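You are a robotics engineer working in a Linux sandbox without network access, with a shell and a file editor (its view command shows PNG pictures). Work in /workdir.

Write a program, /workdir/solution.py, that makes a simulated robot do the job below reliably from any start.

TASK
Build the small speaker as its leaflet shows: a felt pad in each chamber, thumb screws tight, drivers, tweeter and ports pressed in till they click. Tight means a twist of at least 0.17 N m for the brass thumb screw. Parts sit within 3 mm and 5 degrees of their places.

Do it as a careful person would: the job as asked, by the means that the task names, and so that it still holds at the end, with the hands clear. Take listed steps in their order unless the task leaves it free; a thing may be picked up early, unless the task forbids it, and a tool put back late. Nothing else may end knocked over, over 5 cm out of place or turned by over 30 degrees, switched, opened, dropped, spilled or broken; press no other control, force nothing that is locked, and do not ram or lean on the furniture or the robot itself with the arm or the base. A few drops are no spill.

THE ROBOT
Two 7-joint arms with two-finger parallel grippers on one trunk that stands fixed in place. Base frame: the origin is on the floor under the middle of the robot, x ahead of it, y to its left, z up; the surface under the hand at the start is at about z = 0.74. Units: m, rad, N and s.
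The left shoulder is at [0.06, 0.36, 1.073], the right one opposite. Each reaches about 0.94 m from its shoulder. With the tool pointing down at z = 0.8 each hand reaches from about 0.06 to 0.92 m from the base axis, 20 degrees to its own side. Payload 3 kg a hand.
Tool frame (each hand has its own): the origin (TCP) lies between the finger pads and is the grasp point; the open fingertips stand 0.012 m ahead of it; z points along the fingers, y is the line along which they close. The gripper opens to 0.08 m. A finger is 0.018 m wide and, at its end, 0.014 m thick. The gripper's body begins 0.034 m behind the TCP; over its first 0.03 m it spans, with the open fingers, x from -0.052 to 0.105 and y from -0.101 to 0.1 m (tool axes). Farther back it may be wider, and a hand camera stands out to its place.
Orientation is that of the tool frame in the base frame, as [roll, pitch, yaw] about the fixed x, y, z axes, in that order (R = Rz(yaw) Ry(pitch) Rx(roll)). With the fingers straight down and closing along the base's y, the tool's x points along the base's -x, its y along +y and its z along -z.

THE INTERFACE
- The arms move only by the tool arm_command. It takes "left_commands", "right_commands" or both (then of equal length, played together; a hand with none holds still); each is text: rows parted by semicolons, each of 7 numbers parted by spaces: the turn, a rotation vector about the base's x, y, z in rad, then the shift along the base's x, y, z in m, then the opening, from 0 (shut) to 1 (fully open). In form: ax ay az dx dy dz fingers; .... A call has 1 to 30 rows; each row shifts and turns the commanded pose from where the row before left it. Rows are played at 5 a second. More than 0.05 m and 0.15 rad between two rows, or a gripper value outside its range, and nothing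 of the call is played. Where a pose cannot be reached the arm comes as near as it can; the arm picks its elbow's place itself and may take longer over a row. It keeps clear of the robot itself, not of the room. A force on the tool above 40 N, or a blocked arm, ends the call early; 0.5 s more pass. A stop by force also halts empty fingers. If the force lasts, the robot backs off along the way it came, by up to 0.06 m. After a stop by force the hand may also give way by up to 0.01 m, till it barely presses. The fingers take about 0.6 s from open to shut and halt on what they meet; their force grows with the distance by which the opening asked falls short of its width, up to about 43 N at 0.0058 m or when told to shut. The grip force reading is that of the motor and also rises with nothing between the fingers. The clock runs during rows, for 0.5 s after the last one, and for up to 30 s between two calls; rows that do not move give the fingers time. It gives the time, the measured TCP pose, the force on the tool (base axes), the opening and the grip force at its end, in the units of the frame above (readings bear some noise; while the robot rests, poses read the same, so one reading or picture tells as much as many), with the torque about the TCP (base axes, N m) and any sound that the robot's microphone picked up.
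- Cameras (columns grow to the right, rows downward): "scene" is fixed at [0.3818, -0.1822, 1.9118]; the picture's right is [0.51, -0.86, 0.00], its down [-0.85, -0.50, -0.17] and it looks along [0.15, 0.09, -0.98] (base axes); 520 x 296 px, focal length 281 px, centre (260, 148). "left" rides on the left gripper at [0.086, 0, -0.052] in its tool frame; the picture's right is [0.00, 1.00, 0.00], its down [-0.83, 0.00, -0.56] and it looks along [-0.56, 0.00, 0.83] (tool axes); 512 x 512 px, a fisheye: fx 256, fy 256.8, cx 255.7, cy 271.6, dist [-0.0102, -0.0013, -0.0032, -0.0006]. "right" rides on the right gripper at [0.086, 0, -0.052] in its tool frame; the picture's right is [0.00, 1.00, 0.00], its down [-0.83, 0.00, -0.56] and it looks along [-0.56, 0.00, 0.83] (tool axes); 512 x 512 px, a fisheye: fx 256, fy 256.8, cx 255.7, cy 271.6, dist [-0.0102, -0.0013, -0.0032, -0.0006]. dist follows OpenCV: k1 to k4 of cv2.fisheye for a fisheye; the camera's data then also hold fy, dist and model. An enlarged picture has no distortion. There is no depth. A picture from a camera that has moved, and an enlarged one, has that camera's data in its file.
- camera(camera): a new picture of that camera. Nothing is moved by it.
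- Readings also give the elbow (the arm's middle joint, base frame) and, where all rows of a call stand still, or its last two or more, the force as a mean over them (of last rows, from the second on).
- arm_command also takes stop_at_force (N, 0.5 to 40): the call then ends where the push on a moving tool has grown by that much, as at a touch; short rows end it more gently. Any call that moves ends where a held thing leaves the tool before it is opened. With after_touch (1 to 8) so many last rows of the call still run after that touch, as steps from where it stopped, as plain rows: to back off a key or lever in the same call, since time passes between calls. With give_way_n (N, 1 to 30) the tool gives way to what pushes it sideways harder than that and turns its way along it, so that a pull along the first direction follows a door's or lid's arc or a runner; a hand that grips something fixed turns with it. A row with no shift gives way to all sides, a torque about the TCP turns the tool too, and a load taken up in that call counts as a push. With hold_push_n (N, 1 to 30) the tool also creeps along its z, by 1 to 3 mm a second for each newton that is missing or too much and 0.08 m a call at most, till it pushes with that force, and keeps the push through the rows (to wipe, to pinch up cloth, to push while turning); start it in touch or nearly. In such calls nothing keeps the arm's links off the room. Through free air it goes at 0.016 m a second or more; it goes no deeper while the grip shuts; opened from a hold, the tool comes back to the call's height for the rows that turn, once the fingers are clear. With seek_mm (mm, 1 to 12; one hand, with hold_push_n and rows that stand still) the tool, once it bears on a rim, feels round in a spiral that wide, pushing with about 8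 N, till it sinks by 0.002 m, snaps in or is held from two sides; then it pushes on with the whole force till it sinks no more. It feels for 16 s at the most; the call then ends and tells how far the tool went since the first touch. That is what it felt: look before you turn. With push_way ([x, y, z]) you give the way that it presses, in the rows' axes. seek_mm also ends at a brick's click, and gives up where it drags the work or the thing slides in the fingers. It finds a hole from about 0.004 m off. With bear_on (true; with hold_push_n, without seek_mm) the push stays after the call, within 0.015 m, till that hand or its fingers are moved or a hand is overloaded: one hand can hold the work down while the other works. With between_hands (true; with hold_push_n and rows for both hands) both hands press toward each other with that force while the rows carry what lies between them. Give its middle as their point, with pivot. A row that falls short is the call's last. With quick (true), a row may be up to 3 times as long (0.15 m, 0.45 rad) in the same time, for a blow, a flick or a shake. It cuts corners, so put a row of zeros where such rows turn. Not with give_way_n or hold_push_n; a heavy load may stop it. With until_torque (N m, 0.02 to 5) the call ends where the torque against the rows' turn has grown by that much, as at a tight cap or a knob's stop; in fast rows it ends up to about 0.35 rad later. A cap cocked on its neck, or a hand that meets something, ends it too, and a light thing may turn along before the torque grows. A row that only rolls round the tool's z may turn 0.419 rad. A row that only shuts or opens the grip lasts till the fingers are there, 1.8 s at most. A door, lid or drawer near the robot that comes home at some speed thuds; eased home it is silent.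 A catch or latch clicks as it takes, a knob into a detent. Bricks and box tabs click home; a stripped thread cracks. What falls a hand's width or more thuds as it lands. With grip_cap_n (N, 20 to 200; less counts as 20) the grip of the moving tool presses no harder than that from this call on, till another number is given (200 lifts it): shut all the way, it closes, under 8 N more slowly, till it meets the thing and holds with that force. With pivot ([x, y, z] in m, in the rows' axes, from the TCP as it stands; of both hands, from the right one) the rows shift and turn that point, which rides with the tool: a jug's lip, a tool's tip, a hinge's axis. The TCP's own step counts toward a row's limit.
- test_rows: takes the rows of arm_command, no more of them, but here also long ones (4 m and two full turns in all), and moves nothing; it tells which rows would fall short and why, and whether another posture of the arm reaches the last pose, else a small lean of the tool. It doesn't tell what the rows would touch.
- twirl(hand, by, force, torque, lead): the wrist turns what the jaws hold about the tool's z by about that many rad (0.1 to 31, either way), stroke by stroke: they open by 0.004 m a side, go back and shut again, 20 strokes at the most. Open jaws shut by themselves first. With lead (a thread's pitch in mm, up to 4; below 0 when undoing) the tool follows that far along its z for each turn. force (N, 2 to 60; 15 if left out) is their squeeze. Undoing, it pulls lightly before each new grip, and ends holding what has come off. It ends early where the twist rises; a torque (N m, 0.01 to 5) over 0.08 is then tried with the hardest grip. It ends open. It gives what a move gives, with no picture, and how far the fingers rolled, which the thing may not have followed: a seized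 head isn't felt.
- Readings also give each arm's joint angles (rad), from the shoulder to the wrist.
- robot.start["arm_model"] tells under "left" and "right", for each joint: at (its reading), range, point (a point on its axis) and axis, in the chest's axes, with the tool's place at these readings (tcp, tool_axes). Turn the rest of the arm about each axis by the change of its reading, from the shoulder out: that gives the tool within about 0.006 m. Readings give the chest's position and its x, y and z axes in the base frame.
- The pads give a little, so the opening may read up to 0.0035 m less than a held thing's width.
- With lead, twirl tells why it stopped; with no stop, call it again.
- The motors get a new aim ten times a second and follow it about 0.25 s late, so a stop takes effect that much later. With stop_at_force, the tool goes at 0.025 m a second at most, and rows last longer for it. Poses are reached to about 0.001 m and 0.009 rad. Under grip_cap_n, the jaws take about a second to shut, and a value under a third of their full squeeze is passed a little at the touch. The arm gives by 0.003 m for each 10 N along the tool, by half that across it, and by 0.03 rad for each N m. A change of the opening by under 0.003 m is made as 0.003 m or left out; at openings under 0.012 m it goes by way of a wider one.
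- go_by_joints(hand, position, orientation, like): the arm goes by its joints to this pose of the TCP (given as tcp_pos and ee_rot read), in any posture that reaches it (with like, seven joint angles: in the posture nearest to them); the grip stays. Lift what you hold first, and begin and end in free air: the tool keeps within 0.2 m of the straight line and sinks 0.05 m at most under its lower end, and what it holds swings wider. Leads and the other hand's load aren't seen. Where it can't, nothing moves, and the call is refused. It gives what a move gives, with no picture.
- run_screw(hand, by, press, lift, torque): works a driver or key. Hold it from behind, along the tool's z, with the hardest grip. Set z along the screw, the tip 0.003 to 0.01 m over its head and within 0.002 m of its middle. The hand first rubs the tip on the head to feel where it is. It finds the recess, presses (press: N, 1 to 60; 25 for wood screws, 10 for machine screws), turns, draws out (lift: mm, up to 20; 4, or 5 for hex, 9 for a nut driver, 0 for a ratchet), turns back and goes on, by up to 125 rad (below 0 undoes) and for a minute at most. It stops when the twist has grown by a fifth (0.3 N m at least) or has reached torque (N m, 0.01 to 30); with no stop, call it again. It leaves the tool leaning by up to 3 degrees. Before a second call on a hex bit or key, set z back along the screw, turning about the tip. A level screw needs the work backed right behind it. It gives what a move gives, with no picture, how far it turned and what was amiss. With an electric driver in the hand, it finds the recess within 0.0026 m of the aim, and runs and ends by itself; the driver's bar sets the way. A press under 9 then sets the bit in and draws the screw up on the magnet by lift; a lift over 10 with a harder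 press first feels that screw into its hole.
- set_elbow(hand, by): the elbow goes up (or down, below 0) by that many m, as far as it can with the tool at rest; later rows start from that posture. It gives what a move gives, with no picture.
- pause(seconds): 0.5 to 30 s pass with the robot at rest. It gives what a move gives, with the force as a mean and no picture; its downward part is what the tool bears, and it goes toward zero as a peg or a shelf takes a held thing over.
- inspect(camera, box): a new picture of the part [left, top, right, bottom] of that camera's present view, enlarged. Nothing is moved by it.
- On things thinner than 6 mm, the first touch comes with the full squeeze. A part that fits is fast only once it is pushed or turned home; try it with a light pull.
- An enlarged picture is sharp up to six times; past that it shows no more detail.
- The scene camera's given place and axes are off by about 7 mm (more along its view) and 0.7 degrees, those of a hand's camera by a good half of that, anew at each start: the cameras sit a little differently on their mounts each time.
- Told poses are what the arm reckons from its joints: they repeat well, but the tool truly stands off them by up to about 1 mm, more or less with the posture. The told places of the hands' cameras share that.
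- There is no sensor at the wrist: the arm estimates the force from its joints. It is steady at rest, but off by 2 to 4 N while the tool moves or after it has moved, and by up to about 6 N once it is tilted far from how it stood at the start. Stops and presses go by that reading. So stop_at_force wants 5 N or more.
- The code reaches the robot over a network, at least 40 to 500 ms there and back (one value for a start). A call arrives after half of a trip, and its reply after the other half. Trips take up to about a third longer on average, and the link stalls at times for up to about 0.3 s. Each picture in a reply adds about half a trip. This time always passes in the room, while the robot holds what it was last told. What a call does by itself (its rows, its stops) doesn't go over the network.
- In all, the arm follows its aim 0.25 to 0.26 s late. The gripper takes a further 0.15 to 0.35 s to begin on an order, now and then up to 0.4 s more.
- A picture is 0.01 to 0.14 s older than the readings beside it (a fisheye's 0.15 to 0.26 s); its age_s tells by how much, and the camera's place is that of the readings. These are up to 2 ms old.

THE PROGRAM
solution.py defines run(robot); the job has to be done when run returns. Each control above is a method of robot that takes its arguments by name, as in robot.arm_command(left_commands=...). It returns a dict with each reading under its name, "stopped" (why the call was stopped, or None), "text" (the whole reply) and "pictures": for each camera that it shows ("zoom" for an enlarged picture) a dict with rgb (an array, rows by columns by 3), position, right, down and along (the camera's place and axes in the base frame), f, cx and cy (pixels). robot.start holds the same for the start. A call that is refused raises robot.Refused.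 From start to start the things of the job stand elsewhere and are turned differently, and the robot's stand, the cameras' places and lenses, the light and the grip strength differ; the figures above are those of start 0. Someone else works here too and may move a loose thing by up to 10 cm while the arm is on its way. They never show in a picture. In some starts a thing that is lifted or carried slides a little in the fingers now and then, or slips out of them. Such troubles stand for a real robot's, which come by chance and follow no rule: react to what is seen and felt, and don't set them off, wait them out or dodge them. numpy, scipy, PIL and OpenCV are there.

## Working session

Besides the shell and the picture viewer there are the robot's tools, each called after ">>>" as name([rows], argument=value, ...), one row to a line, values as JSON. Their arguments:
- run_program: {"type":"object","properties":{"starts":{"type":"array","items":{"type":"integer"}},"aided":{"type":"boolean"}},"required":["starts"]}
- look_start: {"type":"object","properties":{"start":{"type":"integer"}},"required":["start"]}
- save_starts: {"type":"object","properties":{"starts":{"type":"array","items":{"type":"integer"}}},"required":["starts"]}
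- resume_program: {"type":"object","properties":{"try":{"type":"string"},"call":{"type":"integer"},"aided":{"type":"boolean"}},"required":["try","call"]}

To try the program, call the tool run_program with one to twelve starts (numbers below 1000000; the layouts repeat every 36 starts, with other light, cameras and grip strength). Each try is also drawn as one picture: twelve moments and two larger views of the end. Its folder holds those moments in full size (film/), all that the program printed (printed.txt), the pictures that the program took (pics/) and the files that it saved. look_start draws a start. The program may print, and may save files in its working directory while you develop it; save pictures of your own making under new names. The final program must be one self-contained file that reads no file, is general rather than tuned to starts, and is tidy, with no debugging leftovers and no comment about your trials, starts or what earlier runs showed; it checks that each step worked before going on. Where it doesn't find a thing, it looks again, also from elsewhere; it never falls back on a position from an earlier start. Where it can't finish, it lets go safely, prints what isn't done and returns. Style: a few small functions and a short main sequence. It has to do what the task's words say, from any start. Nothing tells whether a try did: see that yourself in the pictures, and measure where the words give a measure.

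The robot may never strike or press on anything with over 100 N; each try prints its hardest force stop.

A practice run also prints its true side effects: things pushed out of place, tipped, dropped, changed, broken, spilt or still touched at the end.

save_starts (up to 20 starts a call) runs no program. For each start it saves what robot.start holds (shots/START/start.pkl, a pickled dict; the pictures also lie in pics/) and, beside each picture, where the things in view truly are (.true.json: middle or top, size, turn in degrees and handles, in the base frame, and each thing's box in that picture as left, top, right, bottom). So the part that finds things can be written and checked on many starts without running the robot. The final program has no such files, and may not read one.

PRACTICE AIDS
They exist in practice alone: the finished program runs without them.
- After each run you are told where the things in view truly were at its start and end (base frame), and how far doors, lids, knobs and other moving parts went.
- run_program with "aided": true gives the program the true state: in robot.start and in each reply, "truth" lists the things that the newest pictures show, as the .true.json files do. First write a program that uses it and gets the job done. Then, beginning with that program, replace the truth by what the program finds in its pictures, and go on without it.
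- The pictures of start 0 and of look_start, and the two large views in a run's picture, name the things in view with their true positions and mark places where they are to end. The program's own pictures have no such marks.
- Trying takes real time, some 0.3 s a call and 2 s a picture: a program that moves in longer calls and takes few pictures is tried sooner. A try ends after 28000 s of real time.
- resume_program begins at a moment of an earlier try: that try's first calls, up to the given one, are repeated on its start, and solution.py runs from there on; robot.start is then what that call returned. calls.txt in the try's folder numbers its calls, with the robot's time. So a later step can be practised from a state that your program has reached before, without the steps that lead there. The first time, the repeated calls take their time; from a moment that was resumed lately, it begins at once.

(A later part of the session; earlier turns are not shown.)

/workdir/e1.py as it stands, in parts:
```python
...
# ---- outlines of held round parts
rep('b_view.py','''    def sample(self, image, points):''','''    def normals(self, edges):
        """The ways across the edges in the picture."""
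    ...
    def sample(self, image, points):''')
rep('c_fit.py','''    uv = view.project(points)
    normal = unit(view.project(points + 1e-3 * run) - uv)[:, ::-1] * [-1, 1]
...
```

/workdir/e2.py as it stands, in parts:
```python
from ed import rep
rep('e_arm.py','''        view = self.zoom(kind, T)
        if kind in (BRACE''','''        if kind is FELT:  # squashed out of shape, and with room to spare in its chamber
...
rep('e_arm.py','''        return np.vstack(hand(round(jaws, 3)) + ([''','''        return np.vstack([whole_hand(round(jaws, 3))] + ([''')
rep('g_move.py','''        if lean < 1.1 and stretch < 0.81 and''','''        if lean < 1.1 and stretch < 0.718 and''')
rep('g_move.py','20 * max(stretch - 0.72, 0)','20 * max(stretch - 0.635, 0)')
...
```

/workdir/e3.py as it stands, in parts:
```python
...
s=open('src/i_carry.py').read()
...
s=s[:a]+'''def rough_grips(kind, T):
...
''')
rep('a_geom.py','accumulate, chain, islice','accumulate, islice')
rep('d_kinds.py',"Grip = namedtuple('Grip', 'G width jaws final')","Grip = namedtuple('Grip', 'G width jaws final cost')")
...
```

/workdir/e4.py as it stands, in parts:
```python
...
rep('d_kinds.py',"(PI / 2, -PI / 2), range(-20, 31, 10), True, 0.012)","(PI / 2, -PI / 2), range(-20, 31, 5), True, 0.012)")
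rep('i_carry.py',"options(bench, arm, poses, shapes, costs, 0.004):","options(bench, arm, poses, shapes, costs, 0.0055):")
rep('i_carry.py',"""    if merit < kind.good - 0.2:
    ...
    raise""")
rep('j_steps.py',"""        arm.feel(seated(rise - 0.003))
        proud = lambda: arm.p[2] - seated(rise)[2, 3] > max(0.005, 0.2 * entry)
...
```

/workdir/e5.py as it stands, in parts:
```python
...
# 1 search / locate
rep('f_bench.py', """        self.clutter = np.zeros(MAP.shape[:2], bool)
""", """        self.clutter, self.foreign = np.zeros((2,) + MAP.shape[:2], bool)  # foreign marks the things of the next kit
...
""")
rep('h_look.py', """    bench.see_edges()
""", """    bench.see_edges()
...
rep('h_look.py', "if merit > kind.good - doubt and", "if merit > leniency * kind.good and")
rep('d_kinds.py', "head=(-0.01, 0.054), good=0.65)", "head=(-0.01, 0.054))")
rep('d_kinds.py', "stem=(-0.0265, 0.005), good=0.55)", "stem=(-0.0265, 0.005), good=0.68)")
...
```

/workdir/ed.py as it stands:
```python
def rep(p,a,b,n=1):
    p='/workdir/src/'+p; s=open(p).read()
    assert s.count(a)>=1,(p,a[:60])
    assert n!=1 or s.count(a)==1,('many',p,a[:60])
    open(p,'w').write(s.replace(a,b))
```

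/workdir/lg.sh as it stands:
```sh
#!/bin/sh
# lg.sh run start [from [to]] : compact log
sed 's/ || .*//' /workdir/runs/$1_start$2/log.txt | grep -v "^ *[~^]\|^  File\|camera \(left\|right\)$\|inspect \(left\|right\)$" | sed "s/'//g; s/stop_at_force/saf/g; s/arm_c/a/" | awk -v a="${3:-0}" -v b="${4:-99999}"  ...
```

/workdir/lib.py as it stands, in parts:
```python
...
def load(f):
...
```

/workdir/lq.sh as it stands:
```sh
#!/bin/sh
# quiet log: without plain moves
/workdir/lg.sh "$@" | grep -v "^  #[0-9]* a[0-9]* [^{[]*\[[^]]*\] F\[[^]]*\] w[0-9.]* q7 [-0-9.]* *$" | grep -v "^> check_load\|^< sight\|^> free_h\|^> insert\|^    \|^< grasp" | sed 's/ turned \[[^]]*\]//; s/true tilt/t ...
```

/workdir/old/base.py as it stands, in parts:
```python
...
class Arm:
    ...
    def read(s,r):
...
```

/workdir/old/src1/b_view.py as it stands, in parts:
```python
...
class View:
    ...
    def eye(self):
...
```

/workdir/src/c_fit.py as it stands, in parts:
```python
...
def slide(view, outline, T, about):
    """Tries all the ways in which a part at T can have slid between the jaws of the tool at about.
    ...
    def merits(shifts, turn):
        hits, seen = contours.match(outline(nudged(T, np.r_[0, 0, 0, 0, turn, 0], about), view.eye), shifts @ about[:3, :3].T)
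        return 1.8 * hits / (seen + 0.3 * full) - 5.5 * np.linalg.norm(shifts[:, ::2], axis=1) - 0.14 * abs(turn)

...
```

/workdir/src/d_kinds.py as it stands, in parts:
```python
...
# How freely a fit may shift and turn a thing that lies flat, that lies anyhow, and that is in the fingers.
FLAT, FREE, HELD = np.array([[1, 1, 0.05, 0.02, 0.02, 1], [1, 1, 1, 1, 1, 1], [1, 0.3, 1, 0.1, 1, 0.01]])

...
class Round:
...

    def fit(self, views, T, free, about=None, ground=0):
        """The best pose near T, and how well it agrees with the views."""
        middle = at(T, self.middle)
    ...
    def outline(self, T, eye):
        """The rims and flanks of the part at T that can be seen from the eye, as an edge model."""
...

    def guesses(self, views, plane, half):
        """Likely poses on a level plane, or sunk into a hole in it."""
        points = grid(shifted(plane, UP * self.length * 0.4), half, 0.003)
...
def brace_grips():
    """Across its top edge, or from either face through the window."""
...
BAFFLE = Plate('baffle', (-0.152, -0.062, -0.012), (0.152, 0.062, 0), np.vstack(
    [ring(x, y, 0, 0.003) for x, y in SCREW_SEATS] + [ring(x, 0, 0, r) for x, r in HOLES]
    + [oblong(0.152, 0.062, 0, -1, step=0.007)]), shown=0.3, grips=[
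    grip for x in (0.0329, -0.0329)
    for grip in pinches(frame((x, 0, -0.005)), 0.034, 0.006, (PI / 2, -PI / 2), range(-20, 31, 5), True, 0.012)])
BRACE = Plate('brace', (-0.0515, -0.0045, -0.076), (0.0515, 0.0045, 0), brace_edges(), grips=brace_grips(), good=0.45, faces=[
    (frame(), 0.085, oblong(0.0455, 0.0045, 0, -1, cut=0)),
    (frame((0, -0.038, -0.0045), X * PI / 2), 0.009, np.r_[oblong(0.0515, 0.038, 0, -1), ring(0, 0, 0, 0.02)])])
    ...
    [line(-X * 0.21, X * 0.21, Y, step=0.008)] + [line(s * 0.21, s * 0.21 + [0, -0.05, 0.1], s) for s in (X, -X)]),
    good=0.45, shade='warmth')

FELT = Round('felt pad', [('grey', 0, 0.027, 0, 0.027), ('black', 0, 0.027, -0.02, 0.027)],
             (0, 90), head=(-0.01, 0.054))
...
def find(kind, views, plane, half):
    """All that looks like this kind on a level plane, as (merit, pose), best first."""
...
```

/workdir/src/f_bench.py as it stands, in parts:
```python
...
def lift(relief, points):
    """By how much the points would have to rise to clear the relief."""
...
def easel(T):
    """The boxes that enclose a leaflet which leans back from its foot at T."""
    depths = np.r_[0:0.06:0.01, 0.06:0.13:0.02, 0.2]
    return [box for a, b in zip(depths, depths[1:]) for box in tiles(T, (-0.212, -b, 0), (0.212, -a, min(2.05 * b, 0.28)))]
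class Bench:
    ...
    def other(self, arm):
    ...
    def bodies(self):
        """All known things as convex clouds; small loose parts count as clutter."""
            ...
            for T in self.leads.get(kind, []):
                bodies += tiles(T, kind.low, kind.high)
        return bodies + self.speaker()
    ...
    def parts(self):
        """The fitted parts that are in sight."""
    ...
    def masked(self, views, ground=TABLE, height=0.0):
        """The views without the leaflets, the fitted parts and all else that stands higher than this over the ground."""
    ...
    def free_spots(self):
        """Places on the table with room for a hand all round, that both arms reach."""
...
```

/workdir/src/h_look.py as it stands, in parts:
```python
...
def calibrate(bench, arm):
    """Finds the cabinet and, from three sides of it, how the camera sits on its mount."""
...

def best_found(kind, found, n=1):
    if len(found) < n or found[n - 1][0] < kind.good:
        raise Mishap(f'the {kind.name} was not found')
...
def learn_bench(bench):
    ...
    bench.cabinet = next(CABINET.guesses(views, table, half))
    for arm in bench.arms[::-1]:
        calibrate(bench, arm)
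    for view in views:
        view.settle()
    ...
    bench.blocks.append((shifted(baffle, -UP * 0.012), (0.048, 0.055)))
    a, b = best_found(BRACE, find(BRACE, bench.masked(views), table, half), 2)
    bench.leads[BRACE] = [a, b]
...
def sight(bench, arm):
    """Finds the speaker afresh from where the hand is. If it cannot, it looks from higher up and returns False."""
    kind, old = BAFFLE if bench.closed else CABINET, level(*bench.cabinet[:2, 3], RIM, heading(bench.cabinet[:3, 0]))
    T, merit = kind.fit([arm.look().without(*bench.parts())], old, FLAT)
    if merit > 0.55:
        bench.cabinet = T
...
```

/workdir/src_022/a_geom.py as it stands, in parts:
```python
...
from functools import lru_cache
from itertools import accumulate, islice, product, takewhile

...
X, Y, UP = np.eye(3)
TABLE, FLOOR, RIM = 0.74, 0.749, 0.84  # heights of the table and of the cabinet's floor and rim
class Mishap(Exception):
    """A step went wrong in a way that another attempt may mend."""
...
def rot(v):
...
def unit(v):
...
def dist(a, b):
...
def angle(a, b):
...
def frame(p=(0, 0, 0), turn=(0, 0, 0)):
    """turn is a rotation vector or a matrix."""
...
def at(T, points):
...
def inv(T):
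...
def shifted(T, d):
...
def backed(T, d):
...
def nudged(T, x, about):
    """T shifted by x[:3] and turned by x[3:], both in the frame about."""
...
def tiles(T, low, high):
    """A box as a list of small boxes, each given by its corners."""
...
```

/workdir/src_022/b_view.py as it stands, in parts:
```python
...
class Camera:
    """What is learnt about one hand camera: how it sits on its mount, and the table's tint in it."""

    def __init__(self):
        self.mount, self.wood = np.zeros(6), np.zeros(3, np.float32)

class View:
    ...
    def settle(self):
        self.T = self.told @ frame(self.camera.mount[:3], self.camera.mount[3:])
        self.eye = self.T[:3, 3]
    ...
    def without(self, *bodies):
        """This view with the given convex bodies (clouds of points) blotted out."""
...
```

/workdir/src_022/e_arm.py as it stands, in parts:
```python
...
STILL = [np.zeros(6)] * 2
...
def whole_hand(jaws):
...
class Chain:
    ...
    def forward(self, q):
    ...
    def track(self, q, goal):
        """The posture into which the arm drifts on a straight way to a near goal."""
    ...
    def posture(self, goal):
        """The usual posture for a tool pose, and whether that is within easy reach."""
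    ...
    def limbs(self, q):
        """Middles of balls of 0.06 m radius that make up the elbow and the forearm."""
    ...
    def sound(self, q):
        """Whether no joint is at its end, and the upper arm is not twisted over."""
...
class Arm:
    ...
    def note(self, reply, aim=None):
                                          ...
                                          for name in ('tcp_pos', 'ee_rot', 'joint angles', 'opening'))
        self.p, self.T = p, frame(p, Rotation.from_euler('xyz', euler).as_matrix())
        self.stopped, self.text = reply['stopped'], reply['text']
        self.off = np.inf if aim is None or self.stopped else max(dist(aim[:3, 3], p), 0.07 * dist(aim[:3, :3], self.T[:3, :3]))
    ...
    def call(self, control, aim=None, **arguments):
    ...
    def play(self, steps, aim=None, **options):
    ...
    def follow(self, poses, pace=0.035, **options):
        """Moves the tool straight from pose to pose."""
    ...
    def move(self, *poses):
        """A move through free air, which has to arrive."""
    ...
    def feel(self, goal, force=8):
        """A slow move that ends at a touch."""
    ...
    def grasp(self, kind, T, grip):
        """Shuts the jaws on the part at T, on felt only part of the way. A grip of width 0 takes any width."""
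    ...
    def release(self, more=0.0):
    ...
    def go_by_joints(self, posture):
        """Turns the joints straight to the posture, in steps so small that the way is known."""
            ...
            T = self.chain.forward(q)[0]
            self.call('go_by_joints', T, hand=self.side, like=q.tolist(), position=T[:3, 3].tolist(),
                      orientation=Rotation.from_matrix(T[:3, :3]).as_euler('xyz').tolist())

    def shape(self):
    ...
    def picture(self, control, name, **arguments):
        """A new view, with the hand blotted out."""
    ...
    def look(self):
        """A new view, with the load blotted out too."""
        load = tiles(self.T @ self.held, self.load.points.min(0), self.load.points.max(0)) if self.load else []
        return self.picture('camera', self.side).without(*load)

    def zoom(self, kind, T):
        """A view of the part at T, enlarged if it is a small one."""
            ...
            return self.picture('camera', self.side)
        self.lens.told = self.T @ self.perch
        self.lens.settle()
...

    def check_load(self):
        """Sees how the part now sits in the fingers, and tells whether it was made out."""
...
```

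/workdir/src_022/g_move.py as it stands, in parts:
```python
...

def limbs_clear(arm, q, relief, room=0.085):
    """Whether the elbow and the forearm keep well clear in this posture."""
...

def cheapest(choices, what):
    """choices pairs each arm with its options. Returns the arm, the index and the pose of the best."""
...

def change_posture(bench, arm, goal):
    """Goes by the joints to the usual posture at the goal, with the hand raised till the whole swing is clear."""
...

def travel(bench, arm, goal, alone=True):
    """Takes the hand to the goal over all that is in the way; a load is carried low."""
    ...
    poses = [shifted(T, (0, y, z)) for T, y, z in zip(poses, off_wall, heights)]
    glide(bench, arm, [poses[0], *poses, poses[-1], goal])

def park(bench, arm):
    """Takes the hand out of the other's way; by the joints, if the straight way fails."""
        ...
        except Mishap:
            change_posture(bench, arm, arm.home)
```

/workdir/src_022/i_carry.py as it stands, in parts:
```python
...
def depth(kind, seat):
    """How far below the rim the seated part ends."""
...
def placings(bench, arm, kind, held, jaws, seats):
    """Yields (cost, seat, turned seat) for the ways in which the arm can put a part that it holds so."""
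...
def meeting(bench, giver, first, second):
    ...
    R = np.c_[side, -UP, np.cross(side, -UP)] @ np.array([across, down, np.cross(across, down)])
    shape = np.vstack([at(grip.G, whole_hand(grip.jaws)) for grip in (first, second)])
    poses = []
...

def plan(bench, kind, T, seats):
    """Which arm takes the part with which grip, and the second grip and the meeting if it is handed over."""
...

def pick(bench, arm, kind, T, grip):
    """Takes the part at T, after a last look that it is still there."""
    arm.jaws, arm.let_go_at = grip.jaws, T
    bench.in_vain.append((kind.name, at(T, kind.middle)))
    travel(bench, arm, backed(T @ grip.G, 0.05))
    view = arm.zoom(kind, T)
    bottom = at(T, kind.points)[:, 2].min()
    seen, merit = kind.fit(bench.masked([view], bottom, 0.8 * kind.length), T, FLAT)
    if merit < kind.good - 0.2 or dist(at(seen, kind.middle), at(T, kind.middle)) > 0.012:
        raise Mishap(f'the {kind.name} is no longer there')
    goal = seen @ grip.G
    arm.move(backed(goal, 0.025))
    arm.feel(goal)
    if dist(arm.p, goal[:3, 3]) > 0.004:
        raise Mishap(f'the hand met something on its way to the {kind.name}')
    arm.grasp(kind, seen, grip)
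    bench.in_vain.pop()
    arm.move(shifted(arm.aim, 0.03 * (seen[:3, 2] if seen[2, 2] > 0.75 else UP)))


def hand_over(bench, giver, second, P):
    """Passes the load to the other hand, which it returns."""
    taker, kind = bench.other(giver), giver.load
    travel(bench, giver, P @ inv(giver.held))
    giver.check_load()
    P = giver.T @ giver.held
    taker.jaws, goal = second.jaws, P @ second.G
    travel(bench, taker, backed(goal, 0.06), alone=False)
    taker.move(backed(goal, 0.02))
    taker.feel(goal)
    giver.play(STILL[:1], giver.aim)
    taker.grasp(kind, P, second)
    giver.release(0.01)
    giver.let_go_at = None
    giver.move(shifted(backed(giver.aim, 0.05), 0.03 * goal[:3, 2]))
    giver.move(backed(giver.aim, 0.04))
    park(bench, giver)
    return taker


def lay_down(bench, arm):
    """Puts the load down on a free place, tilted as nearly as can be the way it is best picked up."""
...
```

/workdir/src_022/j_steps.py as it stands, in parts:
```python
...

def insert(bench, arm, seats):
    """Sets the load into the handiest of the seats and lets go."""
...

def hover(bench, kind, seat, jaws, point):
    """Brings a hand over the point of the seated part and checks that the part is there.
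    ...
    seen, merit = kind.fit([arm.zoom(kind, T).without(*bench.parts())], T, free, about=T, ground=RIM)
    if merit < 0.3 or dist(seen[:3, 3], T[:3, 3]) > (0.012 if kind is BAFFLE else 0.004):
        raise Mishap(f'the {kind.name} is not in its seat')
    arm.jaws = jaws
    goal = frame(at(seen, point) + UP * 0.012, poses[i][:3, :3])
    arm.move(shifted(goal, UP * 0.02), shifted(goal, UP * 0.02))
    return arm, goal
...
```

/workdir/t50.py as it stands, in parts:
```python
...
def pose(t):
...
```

```bash
cd /workdir && for r in "021 2" "022 1" "022 9"; do echo "#### $r"; W=190 ./lq.sh $r | sed -n '/===== brace/,/===== felt/p' | grep -v "fit sight\|fit check_load\|^  #" | head -42; done
```

```text
#### 021 2
> fetch ===== brace (2 to go) after call 33
< search 4s brace 0.83 [0.565 0.332 0.825] t0 | 0.54 [0.549 0.263 0.745] t90 | 0.51 [0.529 0.338 0.825] t0 | 0.50 [0.54  0.316 0.745] t90 | 0.38 [0.537 0.292 0.772] t90 | 0.37 [0.486 0.323 0
< locate 5s [0.5648 0.3317 0.8248] yaw 99.9 tilt 0 [err [ 1.8 -0.3 -0.2] tt 0 yaw -80.0]
< plan 0s left final True w 0.009 lean 0 cam 100
  fit pick brace merit 0.91 moved [ 0.  -0.6  0.7] [err [ 1.8 -0.8  0.5] tt 0 yaw -80.0]
< check_load 1s True held [-0.0016  0.0019 -0.0056] z [-0.029  0.005 -1.   ] [err [ 2.  -0.6 -1.3] tt 1 yaw -109.0]
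> finished [ 0.0385  0.     -0.015 ]
  fit hover brace merit 0.60 moved [-0.  -0.   0.3] [err [ 2.2 -2.2  0.6] tt 0 yaw -109.0]
< finished 0s True
> fetch ===== brace (1 to go) after call 59
< search 4s brace 0.80 [0.514 0.323 0.825] t0 | 0.46 [0.568 0.318 0.744] t90 | 0.41 [0.543 0.317 0.744] t90 | 0.25 [0.41  0.22  0.825] t0 | 0.24 [0.615 0.326 0.771] t90 | 0.24 [0.536 0.285 0
< locate 6s [0.5144 0.3229 0.8245] yaw 99.8 tilt 0 [err [ 2.3 -1.1 -0.5] tt 0 yaw -80.0]
< plan 1s left final True w 0.009 lean 0 cam 100
  fit pick brace merit 0.83 moved [ 0.  -0.4  0.9] [err [ 2.3 -1.5  0.4] tt 0 yaw -80.0]
< check_load 0s True held [0.0021 0.0021 0.014 ] z [-0.365 -0.018 -0.931] [err [ -8.9 -36.5  -2.6] tt 12 yaw -108.0]
!! insert: the brace slipped out
> finished [-0.0385  0.     -0.015 ]
  fit hover brace merit 0.17 moved [ 1.5 -0.4 -0.3] [err [  4.7   0.7 -13.1] tt 90 yaw -12.0]
< finished 1s False
> fetch ===== brace (1 to go) after call 82
< search 7s brace 0.61 [0.472 0.036 0.827] t11 | 0.48 [0.381 0.102 0.926] t0 | 0.41 [0.393 0.053 0.745] t90 | 0.40 [0.322 0.085 0.909] t0 | 0.38 [0.343 0.037 0.925] t0 | 0.36 [0.351 0.093 0.
< locate 9s [0.4723 0.0361 0.8272] yaw 78.0 tilt 11 [err [  4.   -0.9 -10.1] tt 90 yaw -12.0]
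< plan 1s right final True w 0.009 lean 11 cam -102
  fit pick brace merit 0.04 moved [-4.6 -4.5  0.1] [err [ -0.5  -5.5 -10. ] tt 90 yaw -12.0]
!! fetch: the brace is no longer there
> finished [-0.0385  0.     -0.015 ]
  fit hover brace merit 0.21 moved [ 0.8 -0.3  0.1] [err [  3.7   0.4 -12.5] tt 90 yaw -12.0]
< finished 0s False
> fetch ===== brace (1 to go) after call 97
< search 7s brace 0.50 [0.407 0.015 0.91 ] t0 | 0.44 [0.396 0.083 0.745] t90 | 0.37 [0.376 0.026 0.91 ] t0 | 0.27 [0.512 0.209 0.745] t90 | 0.26 [0.496 0.131 0.824] t0 | 0.25 [0.467 0.033 0.
< locate 8s [0.4069 0.0153 0.9097] yaw -18.6 tilt 0 [err [-64.1 -28.7  71.7] tt 90 yaw -12.0]
< plan 1s right final True w 0.009 lean 0 cam 161
  fit pick brace merit 0.45 moved [-0.1  1.6 -0.3] [err [-64.1 -27.2  71.4] tt 90 yaw -12.0]
!! grasp: the grip on the brace failed
> fetch ===== brace (1 to go) after call 112
< search 5s brace 0.37 [0.307 0.028 0.925] t0 | 0.36 [0.532 0.033 0.831] t90 | 0.35 [0.562 0.038 0.744] t90 | 0.34 [ 0.477 -0.012  0.744] t90 | 0.33 [0.483 0.055 0.826] t0 | 0.32 [0.319 0.02
> survey 
< search 19s brace 0.53 [0.541 0.316 0.745] t90 | 0.50 [0.52  0.3   0.771] t90 | 0.42 [0.493 0.351 0.852] t0 | 0.39 [0.551 0.347 0.852] t0 | 0.39 [0.72  0.046 0.768] t90 | 0.38 [ 0.677 -0.21
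< search 3s brace 0.52 [0.477 0.33  0.824] t0 | 0.48 [0.588 0.324 0.771] t90 | 0.39 [0.524 0.394 0.777] t97 | 0.27 [0.416 0.233 0.825] t0 | 0.23 [0.542 0.337 0.852] t0 | 0.21 [0.552 0.277 0.
< locate 31s [0.4765 0.3297 0.8237] yaw 99.9 tilt 0 [err [ 74.6 259.8  -1.3] tt 0 yaw -109.0]
!! plan: no hand gets to the brace
> fetch ===== brace (1 to go) after call 145
#### 022 1
> fetch ===== brace (2 to go) after call 33
< search 9s brace 0.67 [0.657 0.342 0.825] t0 | 0.54 [0.659 0.355 0.772] t90 | 0.42 [0.579 0.348 0.825] t0 | 0.37 [0.607 0.315 0.852] t0 | 0.34 [0.704 0.152 0.829] t90 | 0.31 [0.633 0.208 0.
< locate 11s [0.6569 0.3415 0.8251] yaw 82.4 tilt 0 [err [-0.1 -1.5  0.1] tt 0 yaw -97.0]
< plan 0s left final True w 0.009 lean 0 cam -98
  fit pick brace merit 0.71 moved [-0.2 -0.8  0.4] [err [-0.2 -2.3  0.4] tt 0 yaw -97.0]
< check_load 1s True held [-0.0032 -0.0002 -0.0059] z [ 0.002 -0.006 -1.   ] [err [ 0.  -2.1  1.3] tt 1 yaw 108.0]
> finished [ 0.0385  0.     -0.015 ]
  fit hover brace merit 0.54 moved [-0.4  0.  -0. ] [err [ 0.4 -1.7  0.3] tt 0 yaw 108.0]
< finished 1s True
> fetch ===== brace (1 to go) after call 59
< search 7s brace 0.65 [0.605 0.348 0.825] t0 | 0.36 [0.655 0.327 0.745] t90 | 0.34 [0.701 0.322 0.772] t90 | 0.31 [0.641 0.409 0.743] t90 | 0.25 [0.679 0.346 0.744] t90 | 0.22 [0.624 0.283 
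< locate 9s [0.6053 0.3482 0.8253] yaw 82.3 tilt 0 [err [-0.8 -0.8  0.3] tt 0 yaw -97.0]
< plan 0s left final True w 0.009 lean 0 cam -98
  fit pick brace merit 0.87 moved [ 0.3 -0.8  0.2] [err [-0.4 -1.7  0.5] tt 0 yaw -97.0]
!! fetch: the brace slipped out
> fetch ===== brace (1 to go) after call 73
< search 6s brace 0.59 [0.604 0.342 0.826] t0 | 0.39 [0.642 0.408 0.743] t90 | 0.37 [0.655 0.328 0.745] t90 | 0.35 [0.699 0.321 0.771] t90 | 0.26 [0.626 0.3   0.824] t0 | 0.25 [0.68  0.349 0
< locate 8s [0.6044 0.342  0.8256] yaw 81.8 tilt 0 [err [-0.7 -1.1  0.6] tt 0 yaw -98.0]
< plan 0s left final True w 0.009 lean 0 cam -98
  fit pick brace merit 0.95 moved [ 0.2 -0.9  0. ] [err [-0.2 -1.9  0.6] tt 0 yaw -98.0]
< check_load 1s True held [-0.0039 -0.0002 -0.0057] z [-0.004 -0.012 -1.   ] [err [ 0.6 -1.9  0.5] tt 1 yaw 107.0]
> finished [-0.0385  0.     -0.015 ]
  fit hover brace merit 0.56 moved [ 0.1 -0.   0.5] [err [ 0.1 -2.1  1. ] tt 0 yaw 108.0]
< finished 1s True
> fetch ===== felt pad (3 to go) after call 98
#### 022 9
> fetch ===== brace (2 to go) after call 33
< search 8s brace 0.82 [0.658 0.315 0.825] t0 | 0.50 [0.578 0.317 0.825] t0 | 0.50 [0.662 0.33  0.759] t89 | 0.40 [0.78  0.048 0.777] t90 | 0.40 [0.791 0.188 0.779] t90 | 0.38 [0.795 0.222 0
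< locate 10s [0.6582 0.315  0.8249] yaw 89.4 tilt 0 [err [-1.8  0.1 -0.1] tt 0 yaw -91.0]
< plan 0s left final True w 0.009 lean 0 cam -91
  fit pick brace merit 0.90 moved [0.1 0.  0.4] [err [-1.7  0.1  0.4] tt 0 yaw -91.0]
!! fetch: the brace slipped out
> fetch ===== brace (2 to go) after call 47
< search 8s brace 0.80 [0.657 0.315 0.825] t0 | 0.62 [0.584 0.302 0.774] t90 | 0.55 [0.66  0.329 0.745] t90 | 0.49 [0.628 0.251 0.745] t90 | 0.48 [0.791 0.224 0.777] t90 | 0.41 [0.792 0.187 
< locate 10s [0.6569 0.3148 0.8248] yaw 89.4 tilt 0 [err [-2.2  0.9 -0.2] tt 0 yaw -91.0]
< plan 0s left final True w 0.009 lean 0 cam -91
  fit pick brace merit 0.85 moved [ 0.2 -0.3  0.9] [err [-1.8  0.5  0.7] tt 0 yaw -91.0]
< check_load 0s True held [ 0.0016  0.0016 -0.005 ] z [-0.001  0.006 -1.   ] [err [-1.6  0.7 -0.2] tt 0 yaw -125.0]
> finished [ 0.0385  0.     -0.015 ]
  fit hover brace merit 0.58 moved [ 0.2 -0.2  0.1] [err [-1.3  1.   0.2] tt 0 yaw -125.0]
< finished 0s True
> fetch ===== brace (1 to go) after call 72
< search 7s brace 0.83 [0.604 0.315 0.825] t0 | 0.42 [0.596 0.33  0.773] t90 | 0.35 [0.656 0.328 0.745] t90 | 0.33 [0.631 0.25  0.745] t90 | 0.31 [0.698 0.301 0.771] t90 | 0.29 [0.713 0.184 
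< locate 9s [0.6042 0.3154 0.8248] yaw 89.4 tilt 0 [err [-2.1  0.4 -0.2] tt 0 yaw -91.0]
< plan 1s left final True w 0.009 lean 0 cam -91
  fit pick brace merit 0.90 moved [0.1 0.2 0.8] [err [-1.8  0.5  0.7] tt 0 yaw -91.0]
< check_load 0s True held [ 0.0018  0.0013 -0.0065] z [ 0.002  0.001 -1.   ] [err [-1.7  0.1  0.1] tt 0 yaw -125.0]
> finished [-0.0385  0.     -0.015 ]
  fit hover brace merit 0.47 moved [-0.1  0.2  1.1] [err [-2.7 -1.   1.6] tt 0 yaw -125.0]
< finished 0s True
> fetch ===== felt pad (3 to go) after call 98
```

```bash
cd /workdir && cat > e6.py <<'EOF'
from ed import rep
import re
def between(p, a, b, new):
    p='/workdir/src/'+p; s=open(p).read(); i=s.index(a); j=s.index(b,i) if b else len(s); open(p,'w').write(s[:i]+new+s[j:])
# kinds
rep('d_kinds.py', "grips=brace_grips(), good=0.45, faces", "grips=brace_grips(), faces")
rep('d_kinds.py', """
    good=0.45, shade='warmth')""", " shade='warmth')")
rep('d_kinds.py', "[[1, 1, 0.05, 0.02, 0.02, 1]", "[[1, 1, 0.02, 0.02, 0.02, 1]")
rep('h_look.py', "found[n - 1][0] < kind.good:", "found[n - 1][0] < 0.45:")
rep('h_look.py', "best_found(BRACE, find(BRACE, bench.masked(views), table, half), 2)",
    "best_found(BRACE, [(merit, T) for merit, T in find(BRACE, bench.masked(views), table, half) if T[2, 2] > 0.9], 2)")
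# offset
rep('b_view.py', '''"""What is learnt about one hand camera: how it sits on its mount, and the table's tint in it."""''',
    '''"""What is learnt about one hand camera: how it sits on its mount, how far its arm's readings are off, and the table's tint."""''')
rep('b_view.py', "self.mount, self.wood = np.zeros(6), np.zeros(3, np.float32)", "self.mount, self.offset, self.wood = np.zeros(6), np.zeros(3), np.zeros(3, np.float32)")
rep('b_view.py', "self.T = self.told @ frame(", "self.T = shifted(self.told, self.camera.offset) @ frame(")
rep('e_arm.py', """        self.p, self.T = p, frame(p, Rotation.from_euler('xyz', euler).as_matrix())
""", """        self.p = p = p + self.camera.offset
        self.T = frame(p, Rotation.from_euler('xyz', euler).as_matrix())
""")
rep('e_arm.py', "self.lens.told = self.T @ self.perch", "self.lens.told = shifted(self.T, -self.camera.offset) @ self.perch")
rep('e_arm.py', """            self.call('go_by_joints', T, hand=self.side, like=q.tolist(), position=T[:3, 3].tolist(),
                      orientation=Rotation.from_matrix(T[:3, :3]).as_euler('xyz').tolist())
""", """            self.call('go_by_joints', hand=self.side, like=q.tolist(), position=T[:3, 3].tolist(),
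                      orientation=Rotation.from_matrix(T[:3, :3]).as_euler('xyz').tolist())
            if self.stopped:
                raise Mishap(f'the {self.side} arm was stopped')
""")
rep('h_look.py', """    for arm in bench.arms[::-1]:
        calibrate(bench, arm)
""", """    align_arms(bench)
""")
rep('h_look.py', """def best_found(""", '''def align_arms(bench):
    """Calibrates both cameras, and makes the left arm's readings agree with the right's on where the cabinet is."""
    left, right = bench.arms
    calibrate(bench, right)
    first = bench.cabinet
    calibrate(bench, left)
    if np.linalg.norm(gap := first[:3, 3] - bench.cabinet[:3, 3]) < 0.005:  # or else someone has moved it
        bench.cabinet, left.camera.offset = first, left.camera.offset + gap
        left.play(STILL)


def best_found(''')
# look, check_load
rep('e_arm.py', """        load = tiles(self.T @ self.held, self.load.points.min(0), self.load.points.max(0)) if self.load else []
        return self.picture('camera', self.side).without(*load)
""", """        return self.picture('camera', self.side).without(*(self.load.bodies(self.T @ self.held) if self.load else []))
""")
rep('d_kinds.py', """    def fit(self, views, T, free, about=None, ground=0):
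        \"\"\"The best pose near T""", """    def bodies(self, T):
        return [at(T, self.points)]

    def fit(self, views, T, free, about=None, ground=0):
        \"\"\"The best pose near T""")
rep('d_kinds.py', """    def fit(self, views, T, free, about=None, ground=0):
        about = frame(at(T, self.middle))""", """    def bodies(self, T):
        return tiles(T, self.low, self.high)

    def fit(self, views, T, free, about=None, ground=0):
        about = frame(at(T, self.middle))""")
rep('f_bench.py', "bodies += tiles(T, kind.low, kind.high)", "bodies += kind.bodies(T)")
between('e_arm.py', "    def check_load(self):", None, '''    def check_load(self, ground=0):
        """Sees how the part now sits in the fingers, and tells whether it was made out. The ground hides what is below it."""
        kind, T = self.load, self.T @ self.held
        if kind is FELT:  # squashed out of shape, and with room to spare in its chamber
            return True
        T, merit = kind.in_hand(self.zoom(kind, T), T, self.T, ground)
        if merit > 0.55:
            self.held = inv(self.T) @ T
        return merit > 0.55


''')
rep('d_kinds.py', '''    def guesses(self, views, plane, half):
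        """Likely poses on a level plane''', '''    def in_hand(self, view, T, about, ground):
        """Like fit, for a part that may have slid in the jaws of the tool at about."""
        return slide(view, lambda *where: (edges := self.outline(*where))[edges[:, 2] > ground], T, about)

    def guesses(self, views, plane, half):
        """Likely poses on a level plane''')
rep('d_kinds.py', '''    def guesses(self, views, plane, half):
        for lying''', '''    def in_hand(self, view, T, about, ground):
        moves = [0 * HELD] + [way * size * np.eye(6)[k] for k, size in ((0, 0.006), (2, 0.006), (4, 0.2)) for way in (1, -1)]
        fits = [self.fit([view], nudged(T, move, about), HELD, about) for move in moves]
        return max(fits, key=lambda fit: fit[1] + 0.06 * (fit is fits[0]))

    def guesses(self, views, plane, half):
        for lying''')
rep('c_fit.py', "return 1.8 * hits / (seen + 0.3 * full) - 5.5 * np.linalg.norm(shifts[:, ::2], axis=1) - 0.14 * abs(turn)",
    "return 1.6 * hits / (seen + 0.3 * full) - 4.9 * np.linalg.norm(shifts[:, ::2], axis=1) - 0.125 * abs(turn)")
# sight
rep('h_look.py', """    T, merit = kind.fit([arm.look().without(*bench.parts())], old, FLAT)
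""", """    views = [arm.look().without(*bench.parts())]
    T, merit = max((kind.fit(views, shifted(old, 0.004 * way), FLAT) for way in (0 * X, X, -X, Y, -Y)), key=lambda fit: fit[1])
""")
# easel
rep('f_bench.py', "np.r_[0:0.06:0.01, 0.06:0.13:0.02, 0.2]", "np.r_[0:0.02:0.004, 0.02:0.06:0.01, 0.06:0.13:0.02, 0.2]")
# moving
between('g_move.py', "def limbs_clear(", "def cheapest(", '''def elbow_room(arm, q, relief):
    """How far, up to 0.085 m, the middles of the elbow and the forearm keep from everything in this posture."""
    rooms = np.linspace(0, 0.085, 18)
    points = arm.chain.limbs(q)[:, None] + rooms[:, None, None, None] * np.r_[np.eye(3), -np.eye(3)]
    return rooms[lift(relief, points).max(1) < 0].max(initial=0)


def reaches(arm, T, relief):
    q, easy = arm.chain.posture(T)
    return easy and elbow_room(arm, q, relief) > 0.08


''')
between('g_move.py', "def change_posture(", "def travel(", '''def turn_about(bench, arm, q, start, goal):
    """A way by the joints from the posture q at start to the usual one at or over the goal, all of it clear.

    Returns the pose to go to first and that posture, or None."""
    bare, roomy, shape = bench.relief(0), bench.relief(0.015), arm.shape()
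    for up, off_wall in product(np.arange(0, 0.28, 0.03), (0, 0.06)):
        raised, above = (shifted(T, (0, off_wall, up)) for T in (start, goal))
        first, (usual, easy) = arm.chain.track(q, raised), arm.chain.posture(above)
        least = min(0.068, elbow_room(arm, first, bare))
        if easy and all(elbow_room(arm, step, bare) >= least and lift(roomy, at(arm.chain.forward(step)[0], shape)) < -0.01
                        for step in np.linspace(first, usual, 16)[1:]):
            return raised, usual
    return None


def glide(bench, arm, poses, then):
    """Follows the poses. If there, or in the poses that are then to come, the arm would drift into a bad posture,
    it is put into its usual one where that helps most."""
    relief = bench.relief(0)

    def drift(q, ahead, room=0.073, sound=arm.chain.sound):
        least, postures = min(room, elbow_room(arm, q, relief)), accumulate([*ahead, *then], arm.chain.track, initial=q)
        return list(takewhile(lambda q: sound(q) and elbow_room(arm, q, relief) >= least, islice(postures, 1, None)))

    def changes(postures):
        ways = []
        for n, q in enumerate((postures or [arm.q])[:len(poses) - 2], 1):
            usual, easy = arm.chain.posture(poses[n])
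            if easy and (gain := n + len(drift(usual, poses[n:])) - len(postures)) > 1:
                ways.append((-gain, dist(poses[n][:3, 3], bench.other(arm).p) < 0.25, dist(usual, q), n, q))
        return ((n, *way) for *_, n, q in sorted(ways)[:6] if (way := turn_about(bench, arm, q, poses[n - 1], poses[n])))

    while len(postures := drift(arm.q, poses)) < len(poses) + len(then) and (change := next(changes(postures), None)):
        n, raised, usual = change
        arm.move(*poses[:n], raised)
        arm.go_by_joints(usual)
        poses = poses[n:]
    if len(drift(arm.q, poses, 0.053, len)) < len(poses):
        raise Mishap(f'the {arm.side} elbow has no room')
    arm.move(*poses)


''')
rep('g_move.py', "def travel(bench, arm, goal, alone=True):", "def travel(bench, arm, goal, then=(), alone=True):")
rep('g_move.py', "glide(bench, arm, [poses[0], *poses, poses[-1], goal])", "glide(bench, arm, [poses[0], *poses, poses[-1], goal], then)")
rep('g_move.py', """            change_posture(bench, arm, arm.home)
""", """            if not (way := turn_about(bench, arm, arm.q, arm.aim, arm.home)):
                raise
            arm.follow([way[0]])
            arm.go_by_joints(way[1])
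""")
# carry
between('i_carry.py', "    shape = np.vstack([at(grip.G, whole_hand(grip.jaws))", "def plan(", '''    shape = np.vstack([at(backed(grip.G, back), whole_hand(grip.jaws)) for grip in (first, second) for back in (0, 0.11)])
    poses = []
    for (k, spot), yaw, pitch in product(enumerate(bench.free_spots()[:160:10]), (0, 0.5, -0.5), (0, -0.4)):
        P = frame(spot, rot(UP * yaw) @ rot(Y * pitch) @ R)
        rise = lift(np.maximum(relief, TABLE + 0.04), at(P, shape)) + 0.025
        poses.append((20 * rise + abs(yaw) + abs(pitch) + 4 * abs(spot[1]) + 0.03 * k, shifted(P, UP * rise)))
    for _, P in sorted(poses, key=lambda pose: pose[0]):
        if P[2, 3] < 1.1 and all(reaches(arm, backed(P @ grip.G, back), relief)
                                 for arm, grip in ((giver, first), (taker, second)) for back in (0, 0.1)):
            return P
    return None


''')
between('i_carry.py', "def pick(bench", "def lay_down(", '''def pick(bench, arm, kind, T, grip):
    """Takes the part at T, after a last look that it is still there."""
    arm.jaws, arm.let_go_at = grip.jaws, T
    bench.in_vain.append((kind.name, at(T, kind.middle)))
    travel(bench, arm, backed(T @ grip.G, 0.05), [T @ grip.G])
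    bottom = at(T, kind.points)[:, 2].min()
    seen, merit = kind.fit(bench.masked([arm.zoom(kind, T)], bottom, 0.8 * kind.length), T, FLAT)
    if merit < 0.35 or dist(at(seen, kind.middle), at(T, kind.middle)) > 0.015:
        raise Mishap(f'the {kind.name} is no longer there')
    T = seen if isinstance(kind, Plate) else T  # one view does not place a round part better than three did
    goal = T @ grip.G
    arm.move(backed(goal, 0.025))
    arm.feel(goal)
    if dist(arm.p, goal[:3, 3]) > 0.004:
        raise Mishap(f'the hand met something on its way to the {kind.name}')
    arm.grasp(kind, T, grip)
    arm.feel(shifted(arm.aim, 0.03 * (T[:3, 2] if T[2, 2] > 0.75 else UP)), force=6 if T[2, 3] > RIM else 15)
    if arm.stopped:
        arm.feel(goal)
        arm.release()
        raise Mishap(f'the {kind.name} is stuck')
    bench.in_vain.pop()


def hand_over(bench, giver, second, P):
    """Passes the load to the other hand, which it returns."""
    taker, kind = bench.other(giver), giver.load
    travel(bench, giver, P @ inv(giver.held), [backed(P @ inv(giver.held), back) for back in (0.05, 0.1)])
    giver.check_load()
    P = giver.T @ giver.held
    taker.jaws, goal = second.jaws, P @ second.G
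    travel(bench, taker, backed(goal, 0.06), [goal], alone=False)
    taker.move(backed(goal, 0.02))
    taker.feel(goal)
    giver.play(STILL[:1], giver.aim)
    taker.grasp(kind, P, second)
    giver.release(0.01)
    giver.let_go_at = None
    giver.move(shifted(backed(giver.aim, 0.05), 0.03 * goal[:3, 2]))
    giver.move(backed(giver.aim, 0.04))
    park(bench, giver)
    return taker


''')
# insert
between('j_steps.py', "def insert(", "def hover(", '''def line_up(bench, arm, seat, gap):
    """Brings the load this far over the seat and looks at both. Tells whether it can go down from there."""
    kind, planned = arm.load, arm.held
    over = lambda: shifted(bench.cabinet @ seat @ inv(planned), UP * (depth(kind, seat) + gap))
    aside = (UP * 0.07 - unit(over()[:3, 0] * [1, 1, 0]) * 0.08) * (kind is BAFFLE)  # so as to see past it
    travel(bench, arm, shifted(over(), aside))
    if not sight(bench, arm):
        return False
    if kind is BAFFLE:
        arm.move(over())
    return arm.check_load() and angle(planned[:3, 2], arm.held[:3, 2]) < 0.12


def lower(bench, arm, target, entry):
    """Feels the load down to the target, from the height at which it enters. Tells whether it got there."""
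    kind, seated = arm.load, target @ inv(arm.held)
    rise = max(lift(bench.relief(0.003), at(seated, whole_hand(round(arm.loose, 3)))), 0)
    end = shifted(seated, UP * (rise + (0.004 if kind is FELT else -0.003)))  # the jaws must open above the braces to let felt go
    home = lambda: (arm.T @ arm.held)[2, 3] - target[2, 3] - rise < max(0.005, 0.2 * entry)
    arm.move(shifted(seated, UP * max(entry, rise)))
    arm.feel(end)
    if not home() and kind is not FELT:
        arm.play(STILL, hold_push_n=8, seek_mm=4, push_way=[0, 0, -1])
        if not home():
            arm.feel(shifted(arm.aim, UP * (end[2, 3] - arm.p[2])))
        if home() and isinstance(kind, Round):  # it may only have given way in the fingers
            arm.check_load(ground=RIM)
    return home() and angle((arm.T @ arm.held)[:3, 2], UP) < 0.15


def insert(bench, arm, seats):
    """Sets the load into the handiest of the seats and lets go. After two misses it aims a little off."""
    kind, offs = arm.load, cycle((0, 0, 0.002, -0.002))
    for gap in np.linspace(0.019, 0.037, 7):
        _, _, seat = next(placings(bench, arm, kind, arm.held, arm.loose, seats), (0, 0, None))
        if seat is None:
            raise Mishap(f'no hand gets to a seat for the {kind.name}')
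        if line_up(bench, arm, seat, gap):
            target = shifted(bench.cabinet @ seat, next(offs) * unit(arm.T[:3, 0] * [1, 1, 0]))
            if lower(bench, arm, target, depth(kind, seat) + 0.004):
                return arm.release()
    raise Mishap(f'the {kind.name} does not go into its seat')


''')
rep('a_geom.py', "accumulate, islice", "accumulate, cycle, islice")
rep('j_steps.py', """    if merit < 0.3 or dist(seen[:3, 3], T[:3, 3]) > (0.012 if kind is BAFFLE else 0.004):
        raise Mishap(f'the {kind.name} is not in its seat')
    arm.jaws = jaws
    goal = frame(at(seen, point) + UP * 0.012, poses[i][:3, :3])
""", """    if merit < (0.3 if isinstance(kind, Plate) else 0.6) or dist(seen[:3, 3], T[:3, 3]) > (0.012 if kind is BAFFLE else 0.004):
        raise Mishap(f'the {kind.name} is not in its seat')
    arm.jaws = jaws
    goal = frame(at(seen if kind is BAFFLE else T, point) + UP * 0.012, poses[i][:3, :3])
""")
EOF
python3 e6.py && ./build.sh && grep -n "kind.good\|limbs_clear\|change_posture" src/*.py; cat t50.py t54.py t55.py | head -90
```

```text
1612 solution.py
src/h_look.py:102:            bench.leads[kind] = [T for merit, T in found[:5] if merit > 0.5 * leniency * kind.good]
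src/h_look.py:108:                if merit > leniency * kind.good and all(dist(middle, at(known, kind.middle)) > 0.015 for known in bench.leads[kind]):
src/z_dev.py:75:wrap_fn(G, 'change_posture', before=lambda b, a, g: f'{a.side} {a.q}')
from lib import *
from tr import things
K={'felt pad':FELT,'brass thumb screw':SCREW,'cone driver':DRIVER,'dome tweeter':TWEETER,'port tube':PORT,'small baffle':BAFFLE}
SEATS={k:s for k,s,_ in LEAFLET_STEPS}
def pose(t):
    k=K[t['name']]
    if t['tilt']>45: T=level(*t['centre'],np.radians(t['yaw']+180))@frame(turn=Y*np.radians(t['tilt']))@frame(-k.middle); return shifted(T,UP*(TABLE-at(T,k.points)[:,2].min()))
    return level(*t['centre'],np.radians(t['yaw']))@frame(-k.middle)
def bench_of(s):
    d=[x for x in sorted(glob.glob(f'runs/0[12]*_start{s}')) if glob.glob(x+'/state_[0-9]*.pkl')][-1]
    return Run(int(d[5:8]),s).at(0)
def tell(b,k,T):
    b=copy(b); b.clutter=b.clutter.copy(); b.leads=dict(b.leads); b.leads[k]=[]; b.leads[BRACE]=[]
    if k not in (FELT,): b.leads[BAFFLE]=[]; b.closed=k is not BAFFLE
    b.clutter[np.linalg.norm(MAP[...,:2]-at(T,k.middle)[:2],axis=2)<min(k.size,.04)+0.018]=False
    t0=time.time()
    try: arm,g,ps=plan(b,k,T,SEATS[k])
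    except Mishap: return 'NONE'
    P=T@g.G; hold=at(inv(g.G),k.middle)*1000
    return f"{arm.side[0]} {'final' if g.final else 'pass' if ps else 'rough' if not g.width else 'relay'} lean{np.degrees(angle(P[:3,2],-UP)):.0f} w{arm.chain.stretch(P):.3f}"+(f" jaws{g.jaws} mid{hold.round().astype(int).tolist()} {time.time()-t0:.0f}s" if not g.width else '')
if __name__=='__main__':
  for s in map(int,sys.argv[1:]):
    b=bench_of(s); out=[]
    for t in things(s):
        if t['name'] in K:
            c=np.array(t['centre']); r=min(np.hypot(c[0]-.06,c[1]-y) for y in(.36,-.36)); res=tell(b,K[t['name']],pose(t))
            if r>0.79 or res[2:6] not in ('fina','pass'): out.append(f"{t['name'].split()[-1]} r{r:.3f} yaw{t['yaw']:.0f}: {res}")
    print(s,' | '.join(out),flush=True)
import t50,lib,sys
from t50 import *
b=bench_of(10); t=[t for t in things(10) if t['name']=='felt pad' and t['centre'][0]>0.9][0]; T=pose(t); k=FELT
b.clutter[np.linalg.norm(MAP[...,:2]-at(T,k.middle)[:2],axis=2)<min(k.size,.04)+0.018]=False; b.leads[BRACE]=[]
own=np.vstack([x for x in b.tall if x[:,1].max()<0.4]); print(own.min(0),own.max(0))
arm=b.arms[0]; R=b.relief(0.003); res=[]
for g in rough_grips(k,T):
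    P=T@g.G; w=arm.chain.stretch(P)
    if w<0.725:
        ls=[lift(R,at(P,h)) for h in hand(g.jaws)]
        res.append((max(ls),w,np.degrees(angle(P[:3,2],-UP)),np.degrees(heading(-P[:3,2])),np.degrees(heading(P[:3,0])),g.jaws,int(np.argmax(ls)),P))
res.sort(key=lambda r:r[0])
for r in res[:14]: print(np.round(r[:7],3),(r[7][:3,3]-t['centre']).round(3),arm.chain.posture(r[7])[1],limbs_clear(arm,arm.chain.posture(r[7])[0],R))
from t50 import *
b=bench_of(10); print(tell(b,FELT,frame((0.908,0.222,0.76))))
b=bench_of(12)
for yaw in (15,195,105,60,150): print(yaw,tell(b,PORT,pose(dict(name='port tube',centre=[0.938,-0.225,0.755],yaw=yaw,tilt=83))),flush=True)
b=bench_of(0)
for p in ((0.931,0.337),(0.95,0.32),(0.96,0.31),(0.97,0.30)): b.clutter[np.linalg.norm(MAP[...,:2]-(0.931,0.337),axis=2)<0.06]=False; print(p,tell(b,FELT,frame((*p,0.76))),flush=True)
```

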